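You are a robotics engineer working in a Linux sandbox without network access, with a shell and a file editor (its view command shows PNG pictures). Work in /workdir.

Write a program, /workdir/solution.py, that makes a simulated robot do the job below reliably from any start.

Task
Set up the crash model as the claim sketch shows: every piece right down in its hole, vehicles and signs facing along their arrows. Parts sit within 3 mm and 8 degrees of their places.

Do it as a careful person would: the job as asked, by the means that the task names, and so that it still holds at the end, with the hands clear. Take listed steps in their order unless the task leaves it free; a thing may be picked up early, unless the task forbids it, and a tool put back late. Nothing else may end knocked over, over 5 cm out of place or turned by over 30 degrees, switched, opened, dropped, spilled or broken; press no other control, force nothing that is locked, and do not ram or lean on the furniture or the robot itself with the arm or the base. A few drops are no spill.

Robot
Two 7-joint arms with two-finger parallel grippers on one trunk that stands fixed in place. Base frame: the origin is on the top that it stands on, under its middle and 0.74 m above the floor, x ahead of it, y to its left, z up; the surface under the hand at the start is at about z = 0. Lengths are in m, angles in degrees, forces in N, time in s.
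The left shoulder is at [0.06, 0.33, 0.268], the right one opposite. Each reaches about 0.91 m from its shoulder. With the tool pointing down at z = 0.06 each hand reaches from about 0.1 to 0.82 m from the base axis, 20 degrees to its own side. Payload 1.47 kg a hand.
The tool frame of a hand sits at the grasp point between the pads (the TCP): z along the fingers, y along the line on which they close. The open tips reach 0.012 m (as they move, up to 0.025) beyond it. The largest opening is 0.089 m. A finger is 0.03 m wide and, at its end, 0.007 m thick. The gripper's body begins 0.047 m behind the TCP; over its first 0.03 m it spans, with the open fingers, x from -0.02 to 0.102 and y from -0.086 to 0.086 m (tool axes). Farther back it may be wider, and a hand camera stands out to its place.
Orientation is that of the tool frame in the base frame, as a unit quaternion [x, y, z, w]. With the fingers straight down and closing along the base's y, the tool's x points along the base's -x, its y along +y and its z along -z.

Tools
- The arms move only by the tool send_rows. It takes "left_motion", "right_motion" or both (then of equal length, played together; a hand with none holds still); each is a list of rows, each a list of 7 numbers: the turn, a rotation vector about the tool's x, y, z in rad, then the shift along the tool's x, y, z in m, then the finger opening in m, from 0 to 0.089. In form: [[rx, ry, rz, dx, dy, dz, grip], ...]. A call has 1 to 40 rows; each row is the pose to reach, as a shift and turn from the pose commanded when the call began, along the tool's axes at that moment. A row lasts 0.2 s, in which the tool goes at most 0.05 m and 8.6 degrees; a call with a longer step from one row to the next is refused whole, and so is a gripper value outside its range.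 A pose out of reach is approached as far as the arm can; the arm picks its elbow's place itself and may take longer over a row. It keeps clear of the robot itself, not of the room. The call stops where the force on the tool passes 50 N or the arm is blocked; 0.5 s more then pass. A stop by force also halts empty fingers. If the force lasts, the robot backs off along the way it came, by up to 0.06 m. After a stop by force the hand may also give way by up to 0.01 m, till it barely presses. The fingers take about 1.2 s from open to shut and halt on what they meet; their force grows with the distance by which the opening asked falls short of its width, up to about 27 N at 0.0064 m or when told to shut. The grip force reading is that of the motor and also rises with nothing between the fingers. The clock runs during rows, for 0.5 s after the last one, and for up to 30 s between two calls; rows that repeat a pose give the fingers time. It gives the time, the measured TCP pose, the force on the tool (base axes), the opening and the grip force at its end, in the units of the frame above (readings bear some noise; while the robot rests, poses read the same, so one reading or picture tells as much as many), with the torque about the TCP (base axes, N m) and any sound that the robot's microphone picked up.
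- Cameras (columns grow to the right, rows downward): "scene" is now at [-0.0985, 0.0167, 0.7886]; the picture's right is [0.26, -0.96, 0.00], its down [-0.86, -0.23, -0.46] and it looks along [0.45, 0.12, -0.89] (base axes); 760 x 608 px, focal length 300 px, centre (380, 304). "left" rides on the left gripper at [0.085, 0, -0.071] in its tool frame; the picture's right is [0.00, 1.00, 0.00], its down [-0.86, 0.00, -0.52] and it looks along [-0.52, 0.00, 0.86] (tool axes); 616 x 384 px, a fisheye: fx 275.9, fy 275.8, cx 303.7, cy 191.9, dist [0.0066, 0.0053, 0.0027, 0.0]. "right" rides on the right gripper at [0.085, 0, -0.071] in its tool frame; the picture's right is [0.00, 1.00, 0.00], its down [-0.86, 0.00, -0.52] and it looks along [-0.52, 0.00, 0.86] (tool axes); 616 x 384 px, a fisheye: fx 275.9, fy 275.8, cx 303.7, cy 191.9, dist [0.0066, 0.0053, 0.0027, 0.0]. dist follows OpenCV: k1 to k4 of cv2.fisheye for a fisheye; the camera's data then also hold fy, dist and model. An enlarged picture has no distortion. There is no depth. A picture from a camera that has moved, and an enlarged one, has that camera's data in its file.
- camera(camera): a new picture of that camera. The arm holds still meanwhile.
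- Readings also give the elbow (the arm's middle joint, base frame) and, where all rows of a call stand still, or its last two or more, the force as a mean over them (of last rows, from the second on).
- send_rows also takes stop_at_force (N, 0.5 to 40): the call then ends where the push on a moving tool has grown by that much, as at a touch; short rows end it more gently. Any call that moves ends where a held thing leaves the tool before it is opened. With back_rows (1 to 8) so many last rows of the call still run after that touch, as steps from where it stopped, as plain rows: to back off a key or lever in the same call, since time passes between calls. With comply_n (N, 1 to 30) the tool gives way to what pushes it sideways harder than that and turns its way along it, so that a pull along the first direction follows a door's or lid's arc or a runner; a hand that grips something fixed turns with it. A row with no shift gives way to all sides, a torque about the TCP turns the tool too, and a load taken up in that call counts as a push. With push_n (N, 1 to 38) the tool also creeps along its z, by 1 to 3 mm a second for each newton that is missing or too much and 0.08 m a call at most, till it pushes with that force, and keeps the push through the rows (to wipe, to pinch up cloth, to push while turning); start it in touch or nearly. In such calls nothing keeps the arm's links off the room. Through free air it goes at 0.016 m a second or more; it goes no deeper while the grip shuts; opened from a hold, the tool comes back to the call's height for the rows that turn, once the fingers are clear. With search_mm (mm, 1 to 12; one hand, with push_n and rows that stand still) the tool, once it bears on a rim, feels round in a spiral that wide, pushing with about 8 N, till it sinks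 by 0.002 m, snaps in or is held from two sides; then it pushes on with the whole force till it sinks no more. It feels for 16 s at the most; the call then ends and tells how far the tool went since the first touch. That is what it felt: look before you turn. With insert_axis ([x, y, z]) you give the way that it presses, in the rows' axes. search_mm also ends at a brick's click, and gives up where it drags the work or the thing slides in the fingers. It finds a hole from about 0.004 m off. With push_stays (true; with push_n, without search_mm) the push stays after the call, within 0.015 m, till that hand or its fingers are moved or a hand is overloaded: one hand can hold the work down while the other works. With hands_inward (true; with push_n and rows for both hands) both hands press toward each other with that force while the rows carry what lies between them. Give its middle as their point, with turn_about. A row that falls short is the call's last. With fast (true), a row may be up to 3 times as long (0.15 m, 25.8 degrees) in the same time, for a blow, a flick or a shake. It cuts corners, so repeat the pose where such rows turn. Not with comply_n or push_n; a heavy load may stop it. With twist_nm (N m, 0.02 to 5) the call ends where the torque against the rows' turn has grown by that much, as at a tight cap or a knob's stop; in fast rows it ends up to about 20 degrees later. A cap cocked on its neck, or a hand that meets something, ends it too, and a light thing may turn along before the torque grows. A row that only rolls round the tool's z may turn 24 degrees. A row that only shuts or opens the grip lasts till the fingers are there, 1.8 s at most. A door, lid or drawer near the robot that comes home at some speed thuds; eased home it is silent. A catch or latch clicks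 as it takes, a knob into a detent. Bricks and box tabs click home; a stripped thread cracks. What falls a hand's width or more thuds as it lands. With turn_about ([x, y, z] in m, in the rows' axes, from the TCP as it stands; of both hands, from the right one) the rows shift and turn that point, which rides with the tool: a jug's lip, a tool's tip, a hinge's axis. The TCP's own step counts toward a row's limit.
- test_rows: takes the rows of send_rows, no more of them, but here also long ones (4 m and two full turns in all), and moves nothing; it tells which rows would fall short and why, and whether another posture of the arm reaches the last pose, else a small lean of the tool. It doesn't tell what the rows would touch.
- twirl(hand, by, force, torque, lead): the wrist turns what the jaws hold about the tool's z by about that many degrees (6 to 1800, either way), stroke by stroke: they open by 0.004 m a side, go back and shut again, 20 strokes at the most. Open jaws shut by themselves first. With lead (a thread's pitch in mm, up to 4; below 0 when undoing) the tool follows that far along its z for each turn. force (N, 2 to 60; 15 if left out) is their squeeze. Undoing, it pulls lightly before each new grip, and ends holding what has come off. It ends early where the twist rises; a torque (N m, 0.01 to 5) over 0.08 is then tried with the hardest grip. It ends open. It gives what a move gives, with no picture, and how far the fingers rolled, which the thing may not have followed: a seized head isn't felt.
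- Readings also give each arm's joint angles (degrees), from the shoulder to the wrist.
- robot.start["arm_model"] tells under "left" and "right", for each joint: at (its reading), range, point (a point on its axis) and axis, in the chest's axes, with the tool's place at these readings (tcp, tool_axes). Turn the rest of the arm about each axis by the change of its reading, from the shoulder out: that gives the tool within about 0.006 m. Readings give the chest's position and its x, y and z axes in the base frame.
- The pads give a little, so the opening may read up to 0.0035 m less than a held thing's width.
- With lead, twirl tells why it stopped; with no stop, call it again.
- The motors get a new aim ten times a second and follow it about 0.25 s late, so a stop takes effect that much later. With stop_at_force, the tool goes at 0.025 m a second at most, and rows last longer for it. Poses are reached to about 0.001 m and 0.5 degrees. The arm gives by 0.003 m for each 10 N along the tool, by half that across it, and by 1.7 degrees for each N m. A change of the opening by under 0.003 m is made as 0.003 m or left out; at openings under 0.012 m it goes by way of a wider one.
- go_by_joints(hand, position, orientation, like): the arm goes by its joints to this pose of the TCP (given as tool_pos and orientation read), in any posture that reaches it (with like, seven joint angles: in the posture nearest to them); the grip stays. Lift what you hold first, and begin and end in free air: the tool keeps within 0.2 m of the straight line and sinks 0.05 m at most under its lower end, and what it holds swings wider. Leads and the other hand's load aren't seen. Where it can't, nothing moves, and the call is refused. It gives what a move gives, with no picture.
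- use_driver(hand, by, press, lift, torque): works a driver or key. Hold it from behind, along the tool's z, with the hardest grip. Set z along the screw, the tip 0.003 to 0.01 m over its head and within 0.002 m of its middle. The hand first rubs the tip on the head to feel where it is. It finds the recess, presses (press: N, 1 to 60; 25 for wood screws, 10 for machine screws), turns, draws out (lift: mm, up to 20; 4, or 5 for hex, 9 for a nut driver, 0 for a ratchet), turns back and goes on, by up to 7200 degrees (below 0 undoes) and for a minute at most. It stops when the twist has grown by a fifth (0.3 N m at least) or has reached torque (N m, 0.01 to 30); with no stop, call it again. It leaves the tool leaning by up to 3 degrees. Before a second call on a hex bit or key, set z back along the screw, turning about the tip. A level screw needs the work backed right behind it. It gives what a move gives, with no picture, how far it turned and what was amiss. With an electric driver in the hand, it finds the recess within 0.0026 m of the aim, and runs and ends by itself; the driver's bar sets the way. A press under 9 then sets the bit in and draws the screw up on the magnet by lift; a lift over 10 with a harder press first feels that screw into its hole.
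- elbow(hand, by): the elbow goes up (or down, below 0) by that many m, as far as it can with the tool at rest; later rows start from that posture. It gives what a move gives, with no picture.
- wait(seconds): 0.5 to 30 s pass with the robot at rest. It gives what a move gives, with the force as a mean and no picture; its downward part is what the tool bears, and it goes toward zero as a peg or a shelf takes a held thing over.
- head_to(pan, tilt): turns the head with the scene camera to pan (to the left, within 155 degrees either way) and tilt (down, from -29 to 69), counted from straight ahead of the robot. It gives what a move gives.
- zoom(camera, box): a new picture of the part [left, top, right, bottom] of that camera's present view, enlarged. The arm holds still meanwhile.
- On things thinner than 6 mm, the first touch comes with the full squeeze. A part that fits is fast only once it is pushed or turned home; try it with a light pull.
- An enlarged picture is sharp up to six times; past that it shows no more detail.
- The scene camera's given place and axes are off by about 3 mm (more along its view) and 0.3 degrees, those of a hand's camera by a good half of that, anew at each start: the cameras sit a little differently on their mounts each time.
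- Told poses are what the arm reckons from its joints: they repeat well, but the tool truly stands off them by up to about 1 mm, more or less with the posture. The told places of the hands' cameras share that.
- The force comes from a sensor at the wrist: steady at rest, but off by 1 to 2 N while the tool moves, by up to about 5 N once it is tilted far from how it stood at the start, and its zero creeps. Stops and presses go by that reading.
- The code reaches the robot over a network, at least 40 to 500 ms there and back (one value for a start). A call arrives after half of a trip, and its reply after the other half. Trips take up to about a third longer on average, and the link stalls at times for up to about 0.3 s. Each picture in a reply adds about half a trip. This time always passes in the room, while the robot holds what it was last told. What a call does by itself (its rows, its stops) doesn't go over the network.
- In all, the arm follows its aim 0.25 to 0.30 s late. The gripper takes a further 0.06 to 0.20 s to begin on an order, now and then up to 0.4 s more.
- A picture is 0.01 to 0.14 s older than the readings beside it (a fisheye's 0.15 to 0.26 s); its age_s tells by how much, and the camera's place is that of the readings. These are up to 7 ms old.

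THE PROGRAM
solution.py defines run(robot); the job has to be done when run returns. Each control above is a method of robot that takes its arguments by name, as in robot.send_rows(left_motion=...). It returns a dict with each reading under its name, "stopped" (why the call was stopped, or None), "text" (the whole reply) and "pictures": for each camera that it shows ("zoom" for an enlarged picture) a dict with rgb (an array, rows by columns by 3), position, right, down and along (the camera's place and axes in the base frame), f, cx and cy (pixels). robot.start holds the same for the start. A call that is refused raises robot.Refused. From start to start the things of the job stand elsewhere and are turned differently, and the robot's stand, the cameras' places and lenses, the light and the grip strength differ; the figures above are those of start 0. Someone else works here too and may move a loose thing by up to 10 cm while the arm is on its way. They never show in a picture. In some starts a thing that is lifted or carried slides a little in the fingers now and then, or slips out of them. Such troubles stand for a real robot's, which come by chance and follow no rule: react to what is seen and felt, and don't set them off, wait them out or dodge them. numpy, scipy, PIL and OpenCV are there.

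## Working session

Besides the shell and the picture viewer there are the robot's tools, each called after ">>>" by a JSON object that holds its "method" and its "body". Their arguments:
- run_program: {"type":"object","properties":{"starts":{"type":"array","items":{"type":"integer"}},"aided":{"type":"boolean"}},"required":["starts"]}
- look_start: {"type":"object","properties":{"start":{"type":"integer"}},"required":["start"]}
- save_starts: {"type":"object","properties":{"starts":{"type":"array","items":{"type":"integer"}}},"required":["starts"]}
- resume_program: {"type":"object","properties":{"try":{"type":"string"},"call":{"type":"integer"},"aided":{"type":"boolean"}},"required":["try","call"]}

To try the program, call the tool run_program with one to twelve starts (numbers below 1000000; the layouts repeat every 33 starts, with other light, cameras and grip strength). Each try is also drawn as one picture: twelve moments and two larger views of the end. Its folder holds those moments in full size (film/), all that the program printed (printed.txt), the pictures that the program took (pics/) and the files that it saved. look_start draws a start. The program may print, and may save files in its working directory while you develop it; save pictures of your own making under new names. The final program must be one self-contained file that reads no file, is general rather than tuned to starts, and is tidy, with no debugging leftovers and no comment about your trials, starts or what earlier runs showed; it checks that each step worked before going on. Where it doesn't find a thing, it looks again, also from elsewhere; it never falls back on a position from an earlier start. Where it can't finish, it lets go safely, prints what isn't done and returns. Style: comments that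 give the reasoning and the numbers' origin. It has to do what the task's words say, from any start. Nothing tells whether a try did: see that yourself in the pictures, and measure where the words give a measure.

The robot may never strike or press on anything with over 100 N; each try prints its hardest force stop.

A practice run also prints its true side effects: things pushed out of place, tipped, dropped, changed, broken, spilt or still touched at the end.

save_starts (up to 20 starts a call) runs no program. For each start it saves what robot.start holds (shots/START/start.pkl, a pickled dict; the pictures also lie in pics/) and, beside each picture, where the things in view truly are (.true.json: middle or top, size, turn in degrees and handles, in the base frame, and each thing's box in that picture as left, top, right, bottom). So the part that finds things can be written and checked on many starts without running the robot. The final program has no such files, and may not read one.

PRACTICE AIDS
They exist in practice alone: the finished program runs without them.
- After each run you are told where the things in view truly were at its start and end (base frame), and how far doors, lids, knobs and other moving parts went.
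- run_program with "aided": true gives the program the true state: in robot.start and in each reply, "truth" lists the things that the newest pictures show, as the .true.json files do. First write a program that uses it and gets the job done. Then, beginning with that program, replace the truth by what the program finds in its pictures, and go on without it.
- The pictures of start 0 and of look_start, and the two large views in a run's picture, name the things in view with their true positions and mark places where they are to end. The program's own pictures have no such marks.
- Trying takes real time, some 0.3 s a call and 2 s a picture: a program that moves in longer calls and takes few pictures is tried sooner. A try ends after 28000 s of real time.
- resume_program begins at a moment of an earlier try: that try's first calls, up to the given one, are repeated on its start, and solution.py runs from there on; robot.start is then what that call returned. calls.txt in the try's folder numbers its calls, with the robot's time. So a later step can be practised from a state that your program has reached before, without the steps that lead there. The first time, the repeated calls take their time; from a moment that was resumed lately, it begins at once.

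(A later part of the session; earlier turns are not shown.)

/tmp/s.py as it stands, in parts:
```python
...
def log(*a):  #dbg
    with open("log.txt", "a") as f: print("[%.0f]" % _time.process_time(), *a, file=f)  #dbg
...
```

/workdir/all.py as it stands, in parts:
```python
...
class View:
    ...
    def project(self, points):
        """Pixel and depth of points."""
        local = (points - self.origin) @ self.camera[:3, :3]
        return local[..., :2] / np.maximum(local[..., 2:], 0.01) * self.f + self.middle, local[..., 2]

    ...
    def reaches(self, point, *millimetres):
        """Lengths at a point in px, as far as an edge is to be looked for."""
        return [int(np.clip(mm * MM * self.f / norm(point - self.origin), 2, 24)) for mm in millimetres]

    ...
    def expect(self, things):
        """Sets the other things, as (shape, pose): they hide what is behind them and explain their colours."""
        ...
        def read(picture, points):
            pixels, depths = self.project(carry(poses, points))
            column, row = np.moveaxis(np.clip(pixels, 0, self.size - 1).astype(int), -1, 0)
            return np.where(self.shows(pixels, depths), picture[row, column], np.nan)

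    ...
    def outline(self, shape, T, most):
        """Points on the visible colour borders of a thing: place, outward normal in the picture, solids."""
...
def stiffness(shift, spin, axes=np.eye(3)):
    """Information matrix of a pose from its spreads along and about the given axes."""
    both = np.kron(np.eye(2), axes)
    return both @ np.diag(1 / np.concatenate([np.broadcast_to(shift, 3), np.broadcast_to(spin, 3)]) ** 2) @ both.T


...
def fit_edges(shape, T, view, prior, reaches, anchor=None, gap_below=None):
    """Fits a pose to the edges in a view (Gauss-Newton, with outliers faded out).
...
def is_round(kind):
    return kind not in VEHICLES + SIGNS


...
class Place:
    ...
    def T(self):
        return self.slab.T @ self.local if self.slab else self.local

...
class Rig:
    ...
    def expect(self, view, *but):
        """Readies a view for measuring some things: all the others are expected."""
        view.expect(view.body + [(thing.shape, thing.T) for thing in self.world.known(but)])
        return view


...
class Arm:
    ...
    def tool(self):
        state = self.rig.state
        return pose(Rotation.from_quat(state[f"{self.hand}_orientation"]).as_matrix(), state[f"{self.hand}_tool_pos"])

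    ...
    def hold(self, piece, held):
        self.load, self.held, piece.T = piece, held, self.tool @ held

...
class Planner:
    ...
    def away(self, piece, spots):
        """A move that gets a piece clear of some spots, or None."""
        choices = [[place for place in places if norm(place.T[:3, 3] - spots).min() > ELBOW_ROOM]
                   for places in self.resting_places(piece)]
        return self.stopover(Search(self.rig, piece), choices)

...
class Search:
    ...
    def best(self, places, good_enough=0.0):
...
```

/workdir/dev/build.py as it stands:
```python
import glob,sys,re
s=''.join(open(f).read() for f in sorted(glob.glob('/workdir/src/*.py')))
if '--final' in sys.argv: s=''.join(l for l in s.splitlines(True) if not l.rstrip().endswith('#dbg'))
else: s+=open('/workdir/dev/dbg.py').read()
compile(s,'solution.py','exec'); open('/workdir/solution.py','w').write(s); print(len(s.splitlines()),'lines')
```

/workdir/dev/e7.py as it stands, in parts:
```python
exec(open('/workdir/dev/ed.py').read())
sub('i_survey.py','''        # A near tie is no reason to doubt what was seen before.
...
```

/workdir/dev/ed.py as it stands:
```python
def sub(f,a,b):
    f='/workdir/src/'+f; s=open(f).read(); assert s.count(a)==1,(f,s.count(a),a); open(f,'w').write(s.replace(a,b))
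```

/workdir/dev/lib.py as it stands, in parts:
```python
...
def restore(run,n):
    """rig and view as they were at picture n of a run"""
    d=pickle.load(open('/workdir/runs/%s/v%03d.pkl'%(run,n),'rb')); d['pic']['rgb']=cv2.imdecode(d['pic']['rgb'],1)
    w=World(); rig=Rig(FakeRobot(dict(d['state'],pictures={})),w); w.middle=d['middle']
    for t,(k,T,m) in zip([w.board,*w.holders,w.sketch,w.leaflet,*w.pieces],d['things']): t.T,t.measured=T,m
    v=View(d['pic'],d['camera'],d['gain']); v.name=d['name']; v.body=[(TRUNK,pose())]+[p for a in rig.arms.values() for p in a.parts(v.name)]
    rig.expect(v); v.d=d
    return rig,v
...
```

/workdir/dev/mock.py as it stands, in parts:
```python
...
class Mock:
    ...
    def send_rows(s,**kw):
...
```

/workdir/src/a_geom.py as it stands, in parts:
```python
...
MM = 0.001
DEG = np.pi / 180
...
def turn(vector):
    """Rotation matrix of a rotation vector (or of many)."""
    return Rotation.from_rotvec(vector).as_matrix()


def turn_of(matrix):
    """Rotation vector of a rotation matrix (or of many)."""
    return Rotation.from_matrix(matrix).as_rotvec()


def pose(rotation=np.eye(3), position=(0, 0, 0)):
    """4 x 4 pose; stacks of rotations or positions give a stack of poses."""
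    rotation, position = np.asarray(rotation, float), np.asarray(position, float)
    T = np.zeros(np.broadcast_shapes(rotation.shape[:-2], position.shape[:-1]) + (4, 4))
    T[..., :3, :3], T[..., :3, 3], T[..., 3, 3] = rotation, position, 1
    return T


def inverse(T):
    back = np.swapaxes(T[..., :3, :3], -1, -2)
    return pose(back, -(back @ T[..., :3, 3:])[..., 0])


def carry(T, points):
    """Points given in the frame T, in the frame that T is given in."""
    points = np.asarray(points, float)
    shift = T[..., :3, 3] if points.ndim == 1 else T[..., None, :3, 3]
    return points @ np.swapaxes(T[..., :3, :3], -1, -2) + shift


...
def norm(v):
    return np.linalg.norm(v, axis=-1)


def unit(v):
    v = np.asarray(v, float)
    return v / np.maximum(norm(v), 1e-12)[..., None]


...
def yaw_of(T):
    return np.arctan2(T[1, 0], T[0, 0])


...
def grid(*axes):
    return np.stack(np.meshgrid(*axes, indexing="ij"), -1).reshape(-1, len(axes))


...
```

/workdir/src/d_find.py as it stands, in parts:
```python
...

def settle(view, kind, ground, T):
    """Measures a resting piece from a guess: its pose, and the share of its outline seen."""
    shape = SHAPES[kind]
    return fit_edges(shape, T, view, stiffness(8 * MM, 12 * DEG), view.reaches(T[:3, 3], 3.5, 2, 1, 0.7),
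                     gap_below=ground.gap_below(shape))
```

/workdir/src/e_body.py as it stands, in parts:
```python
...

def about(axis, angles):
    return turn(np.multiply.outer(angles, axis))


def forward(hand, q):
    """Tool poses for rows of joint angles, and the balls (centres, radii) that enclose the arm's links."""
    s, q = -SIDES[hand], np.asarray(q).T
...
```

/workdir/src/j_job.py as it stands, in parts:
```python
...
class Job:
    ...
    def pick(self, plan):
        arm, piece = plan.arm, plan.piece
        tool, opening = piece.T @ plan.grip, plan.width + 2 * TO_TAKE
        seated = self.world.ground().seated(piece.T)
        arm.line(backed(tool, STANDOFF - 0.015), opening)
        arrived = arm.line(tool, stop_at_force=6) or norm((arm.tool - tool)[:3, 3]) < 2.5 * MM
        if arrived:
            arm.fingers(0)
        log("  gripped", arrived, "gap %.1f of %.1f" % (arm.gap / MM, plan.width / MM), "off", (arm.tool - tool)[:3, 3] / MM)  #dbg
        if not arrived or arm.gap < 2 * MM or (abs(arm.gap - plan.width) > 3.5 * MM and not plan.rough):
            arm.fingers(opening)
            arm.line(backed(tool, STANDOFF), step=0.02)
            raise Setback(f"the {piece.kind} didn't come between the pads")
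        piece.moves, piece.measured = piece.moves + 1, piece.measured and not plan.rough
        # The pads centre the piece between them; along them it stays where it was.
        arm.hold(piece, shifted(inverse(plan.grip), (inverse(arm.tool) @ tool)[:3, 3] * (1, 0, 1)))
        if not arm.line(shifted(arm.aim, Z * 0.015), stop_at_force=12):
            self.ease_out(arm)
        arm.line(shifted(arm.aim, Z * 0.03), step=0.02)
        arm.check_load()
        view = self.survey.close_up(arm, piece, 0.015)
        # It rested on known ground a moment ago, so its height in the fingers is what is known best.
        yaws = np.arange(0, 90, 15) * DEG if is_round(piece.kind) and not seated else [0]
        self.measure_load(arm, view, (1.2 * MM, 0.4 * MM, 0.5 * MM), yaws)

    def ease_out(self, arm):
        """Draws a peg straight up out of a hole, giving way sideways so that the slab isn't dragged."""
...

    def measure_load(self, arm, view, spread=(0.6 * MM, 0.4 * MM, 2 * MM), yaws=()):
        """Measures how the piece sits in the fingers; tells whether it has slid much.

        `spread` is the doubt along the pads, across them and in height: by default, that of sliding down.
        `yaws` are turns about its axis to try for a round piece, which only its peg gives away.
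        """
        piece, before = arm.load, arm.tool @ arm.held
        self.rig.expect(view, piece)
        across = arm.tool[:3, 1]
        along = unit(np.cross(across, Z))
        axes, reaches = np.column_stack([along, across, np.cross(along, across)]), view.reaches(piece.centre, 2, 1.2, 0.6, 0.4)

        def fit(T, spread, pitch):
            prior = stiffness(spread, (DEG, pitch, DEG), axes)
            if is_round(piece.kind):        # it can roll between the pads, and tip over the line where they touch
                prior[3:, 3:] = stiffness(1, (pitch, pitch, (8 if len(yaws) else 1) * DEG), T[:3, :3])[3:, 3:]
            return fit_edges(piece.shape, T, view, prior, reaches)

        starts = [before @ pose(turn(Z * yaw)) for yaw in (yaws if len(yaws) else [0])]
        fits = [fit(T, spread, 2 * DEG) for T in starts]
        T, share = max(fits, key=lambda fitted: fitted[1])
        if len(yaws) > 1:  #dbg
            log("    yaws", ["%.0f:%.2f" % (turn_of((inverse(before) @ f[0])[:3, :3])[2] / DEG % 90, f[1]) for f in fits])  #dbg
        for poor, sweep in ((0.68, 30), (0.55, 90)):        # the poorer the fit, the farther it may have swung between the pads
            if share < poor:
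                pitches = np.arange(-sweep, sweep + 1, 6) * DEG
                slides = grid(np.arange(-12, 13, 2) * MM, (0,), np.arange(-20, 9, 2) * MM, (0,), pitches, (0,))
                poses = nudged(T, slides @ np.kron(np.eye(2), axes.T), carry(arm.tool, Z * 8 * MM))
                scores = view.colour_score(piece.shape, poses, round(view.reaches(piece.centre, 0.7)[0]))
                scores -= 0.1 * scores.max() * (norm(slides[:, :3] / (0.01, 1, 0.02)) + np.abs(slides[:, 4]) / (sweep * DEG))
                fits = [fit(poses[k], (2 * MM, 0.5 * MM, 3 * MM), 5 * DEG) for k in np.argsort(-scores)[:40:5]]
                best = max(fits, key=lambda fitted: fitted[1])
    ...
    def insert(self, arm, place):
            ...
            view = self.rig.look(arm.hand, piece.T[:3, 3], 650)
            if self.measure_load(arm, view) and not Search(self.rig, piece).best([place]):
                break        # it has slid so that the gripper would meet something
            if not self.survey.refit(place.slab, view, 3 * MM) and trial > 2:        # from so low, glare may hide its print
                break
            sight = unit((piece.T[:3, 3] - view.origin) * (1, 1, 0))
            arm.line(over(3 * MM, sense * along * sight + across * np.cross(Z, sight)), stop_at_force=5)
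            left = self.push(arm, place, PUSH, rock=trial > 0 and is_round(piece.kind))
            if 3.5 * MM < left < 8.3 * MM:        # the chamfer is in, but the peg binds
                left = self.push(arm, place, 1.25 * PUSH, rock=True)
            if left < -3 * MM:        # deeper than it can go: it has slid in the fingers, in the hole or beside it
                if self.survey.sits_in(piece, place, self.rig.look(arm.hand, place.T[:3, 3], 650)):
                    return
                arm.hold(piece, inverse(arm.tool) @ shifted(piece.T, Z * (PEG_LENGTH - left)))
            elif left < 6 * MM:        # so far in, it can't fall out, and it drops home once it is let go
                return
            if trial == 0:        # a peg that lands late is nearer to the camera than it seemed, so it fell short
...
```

```bash
cd /workdir && grep -n -B14 -A6 "limit at 50" runs/020_start30/log.txt | cut -c1-200; cat > solution.py <<'E'
import numpy as np
from scipy.spatial.transform import Rotation
def run(robot):
    s=robot.start; R=Rotation.from_quat(s['left_orientation']).as_matrix(); p0=np.array(s['left_tool_pos'])
    print(p0,R.round(2),s['left_finger_gap'])
    try:
        r=robot.send_rows(left_motion=[[0]*7]*10,push_n=8,comply_n=1,insert_axis=(-R[2]).tolist(),stop_at_force=20)
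        print(r['text'][:900]); print((np.array(r['left_tool_pos'])-p0)*1000)
    except robot.Refused as e: print('refused',e)
E
```

```text
200-[85]     searched: 0.34 -> 0.47
201-[85]   in hand: share 0.34 moved [ 0.26  0.02 -0.07] [ 0.06 -0.74  0.12]
202-[85]       truth: err [ 1.6 -0.4  9.9] yaw -0 tilt 1/45 z 0.039
203-[85]     refit board share 0.95 [-0.14  0.24  0.03] [-0.01 -0.01  0.01]
204-[85]   stopped: send_rows stopped in row 1 (left hand): the force on the tool changed by as much as was asked; the commanded pose now lies on the row's line, as far along as the tool got
205-[85]   missed by 5.0 mm 0.5 deg [  27.    2.   32.  165. -114.   57.  166.]
206-[85]   pushed: left 16.9 drift [ 0.83 -0.26  0.04] [-0.29 -1.08  0.49] force [-1.3, 1.4, 7.1]
207-[85]     eased [-1.2  1.   0.7] [0.3, 0.6, 0.3]
208-[85]   bearings left [-1.1  0.8  0.9] 0.3 deg
209-[85]   picture 39 left t=243
210-[85]     searched: 0.35 -> 0.89
211-[85]   in hand: share 0.89 moved [ 6.24  0.32 -7.52] [ -0.64 -42.91  -0.36]
212-[85]       truth: err [ 0.4 -0.7  0.9] yaw -1 tilt 43/43 z 0.038
213-[85]     refit board share 0.96 [ 0.01 -0.08 -0.06] [-0.    0.06 -0.02]
214:[85]   stopped: send_rows stopped in row 4 (left hand): the force on the tool passed its limit at 50 N (the readings are from after the stop); the commanded pose is now the measured one
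215-[85]   missed by 13.1 mm 27.0 deg [  20.   29.   46.  164. -116.   98.  174.]
216:[85]   stopped: send_rows stopped in row 5 (left hand): the force on the tool passed its limit at 50 N (the readings are from after the stop); the commanded pose is now the measured one
217-[85]   pushed: left 8.9 drift [-0.15 -0.23 -1.83] [-0.18  0.97 -0.14] force [1.7, -0.1, 0.2]
218-[85]     eased [ 0.  -0.1  2.7] [0.7, 0.5, 0.7]
219-[85]   bearings left [0.2 0.  2.9] 0.6 deg
220:[85]   stopped: send_rows stopped in row 3 (left hand): the force on the tool passed its limit at 50 N (the readings are from after the stop); the commanded pose is now the measured one
221-[85]   missed by 17.2 mm 18.0 deg [  13.   46.   51.  163. -122.  124.  174.]
222-[85] SETBACK Setback("the car won't go in") 
223-[85]   stopped: send_rows stopped in row 6 (left hand): the force on the tool changed by as much as was asked; the commanded pose now lies on the row's line, as far along as the tool got
224-[85]   missed by 54.6 mm 0.1 deg [  14.   45.   51.  163. -121.  123.  174.]
225-[85]   test of 40 + 0 left hand would fall short: row ..5 (row 2: the arm would meet the robot's body; short by 0.031 m and 0.0 degrees; another posture of the arm reaches the last pose)
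226-[85]   test of 40 + 0 left hand would fall short: row ..9 (row 2: the arm would meet the robot's body; short by 0.035 m and 0.0 degrees; another posture of the arm reaches the last pose)
```

>>> {"method": "resume_program", "body": {"try": "024_start20", "call": 376}}

```text
start 20: the program ran to its end; ended at 736 s after 1 calls; force stops 1, the hardest at 50 N; side effects: cm barrel is still touched; picture: runs/025_start20/film.png
truly, at the start (base frame, m): model pickup middle [0.235, -0.354, 0.018], turned 165.0 degrees; model car middle [0.16, 0.464, 0.016], turned 28.0 degrees; model bus middle [0.468, 0.496, 0.014], turned 111.0 degrees; model van middle [0.049, -0.139, 0.019], turned 18.0 degrees; model barrel middle [0.137, 0.246, 0.016], turned 112.0 degrees; model barrel middle [0.458, -0.382, 0.009], turned -163.0 degrees; model hydrant middle [0.36, 0.286, 0.018], turned 42.0 degrees; impact marker middle [0.325, -0.251, 0.04], turned -94.0 degrees; stop sign middle [0.388, -0.198, 0.046], turned -94.0 degrees; stop sign middle [0.375, 0.327, 0.046], turned -90.0 degrees; speed limit sign middle [0.375, 0.437, 0.046], turned -90.0 degrees; school sign middle [0.381, -0.387, 0.039], turned -166.0 degrees; model street lamp middle [0.445, -0.256, 0.05], turned -94.0 degrees; model tree middle [0.17, -0.02, 0.035], turned -11.0 degrees; model tree middle [0.335, 0.528, 0.035], turned -89.0 degrees; claim sketch middle [0.613, -0.179, 0.133], turned -93.0 degrees
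truly, at the end (base frame, m): model pickup middle [0.32, 0.037, 0.029], turned 15.0 degrees; model car middle [0.328, 0.11, 0.027], turned -90.0 degrees; model bus middle [0.438, 0.092, 0.033], turned -180.0 degrees; model van middle [0.372, -0.055, 0.031], turned 91.0 degrees; model barrel middle [0.137, 0.246, 0.016], turned 112.0 degrees; model barrel middle [0.245, 0.047, 0.029], turned -89.0 degrees; model hydrant middle [0.28, 0.136, 0.029], turned 0.0 degrees; impact marker middle [0.382, 0.058, 0.042], turned 180.0 degrees; stop sign middle [0.388, -0.198, 0.046], turned -94.0 degrees; stop sign middle [0.375, 0.327, 0.046], turned -90.0 degrees; speed limit sign middle [0.375, 0.437, 0.046], turned -90.0 degrees; school sign middle [0.381, -0.387, 0.039], turned -166.0 degrees; model street lamp middle [0.445, -0.256, 0.05], turned -94.0 degrees; model tree middle [0.17, -0.02, 0.035], turned -11.0 degrees; model tree middle [0.335, 0.528, 0.035], turned -89.0 degrees; crossroads board middle [0.35, 0.07, 0.01], turned -90.0 degrees
[0.2382 0.028  0.059 ] [[-0.33 -0.92  0.21]
 [-0.75  0.39  0.53]
 [-0.57  0.02 -0.82]] 0.0148
time_s: 736.0
left_tool_pos: [0.2371, 0.0265, 0.0509]
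left_orientation: [-0.524, 0.798, 0.173, 0.244]
left_contact_force: [0.3, -0.2, -0.3]
left_mean force: [-0.82, 0.6, 2.94]
left_wrist_torque: [0.07, 0.04, 0.05]
left_finger_gap: 0.0148
left_grip_force: 26.7
left_joint angles: [110.1, 20.5, -38.6, 130.5, -10.8, 60.6, -35.6]
left_elbow: [0.0419, 0.1862, 0.528]
right_tool_pos: [0.4005, -0.5497, 0.4602]
right_orientation: [0.954, -0.3, 0.001, -0.001]
right_contact_force: [-0.3, 0.5, -0.6]
right_mean force: [-0.21, 0.35, -0.56]
right_wrist_torque: [-0.07, -0.03, 0.0]
right_finger_gap: 0.032
right_grip_force: 0.1
right_joint angles: [11.2, -11.4, -37.0, 87.7, -6.8, 101.3, 8.3]
right_elbow: [0.0491, -0.3641, 0.564]
left joints allow a turn about the tool's z of: [150.0, -180.0]
chest position: [-0.0001, -0.0001, 0.268]
chest axes: [[1.0, 0.0, 0.0], [0.0, 1.0, -0.0001], [0.0, 0.0001, 1.0]]
hea
[-1.1 -1.5 -8.1]
```

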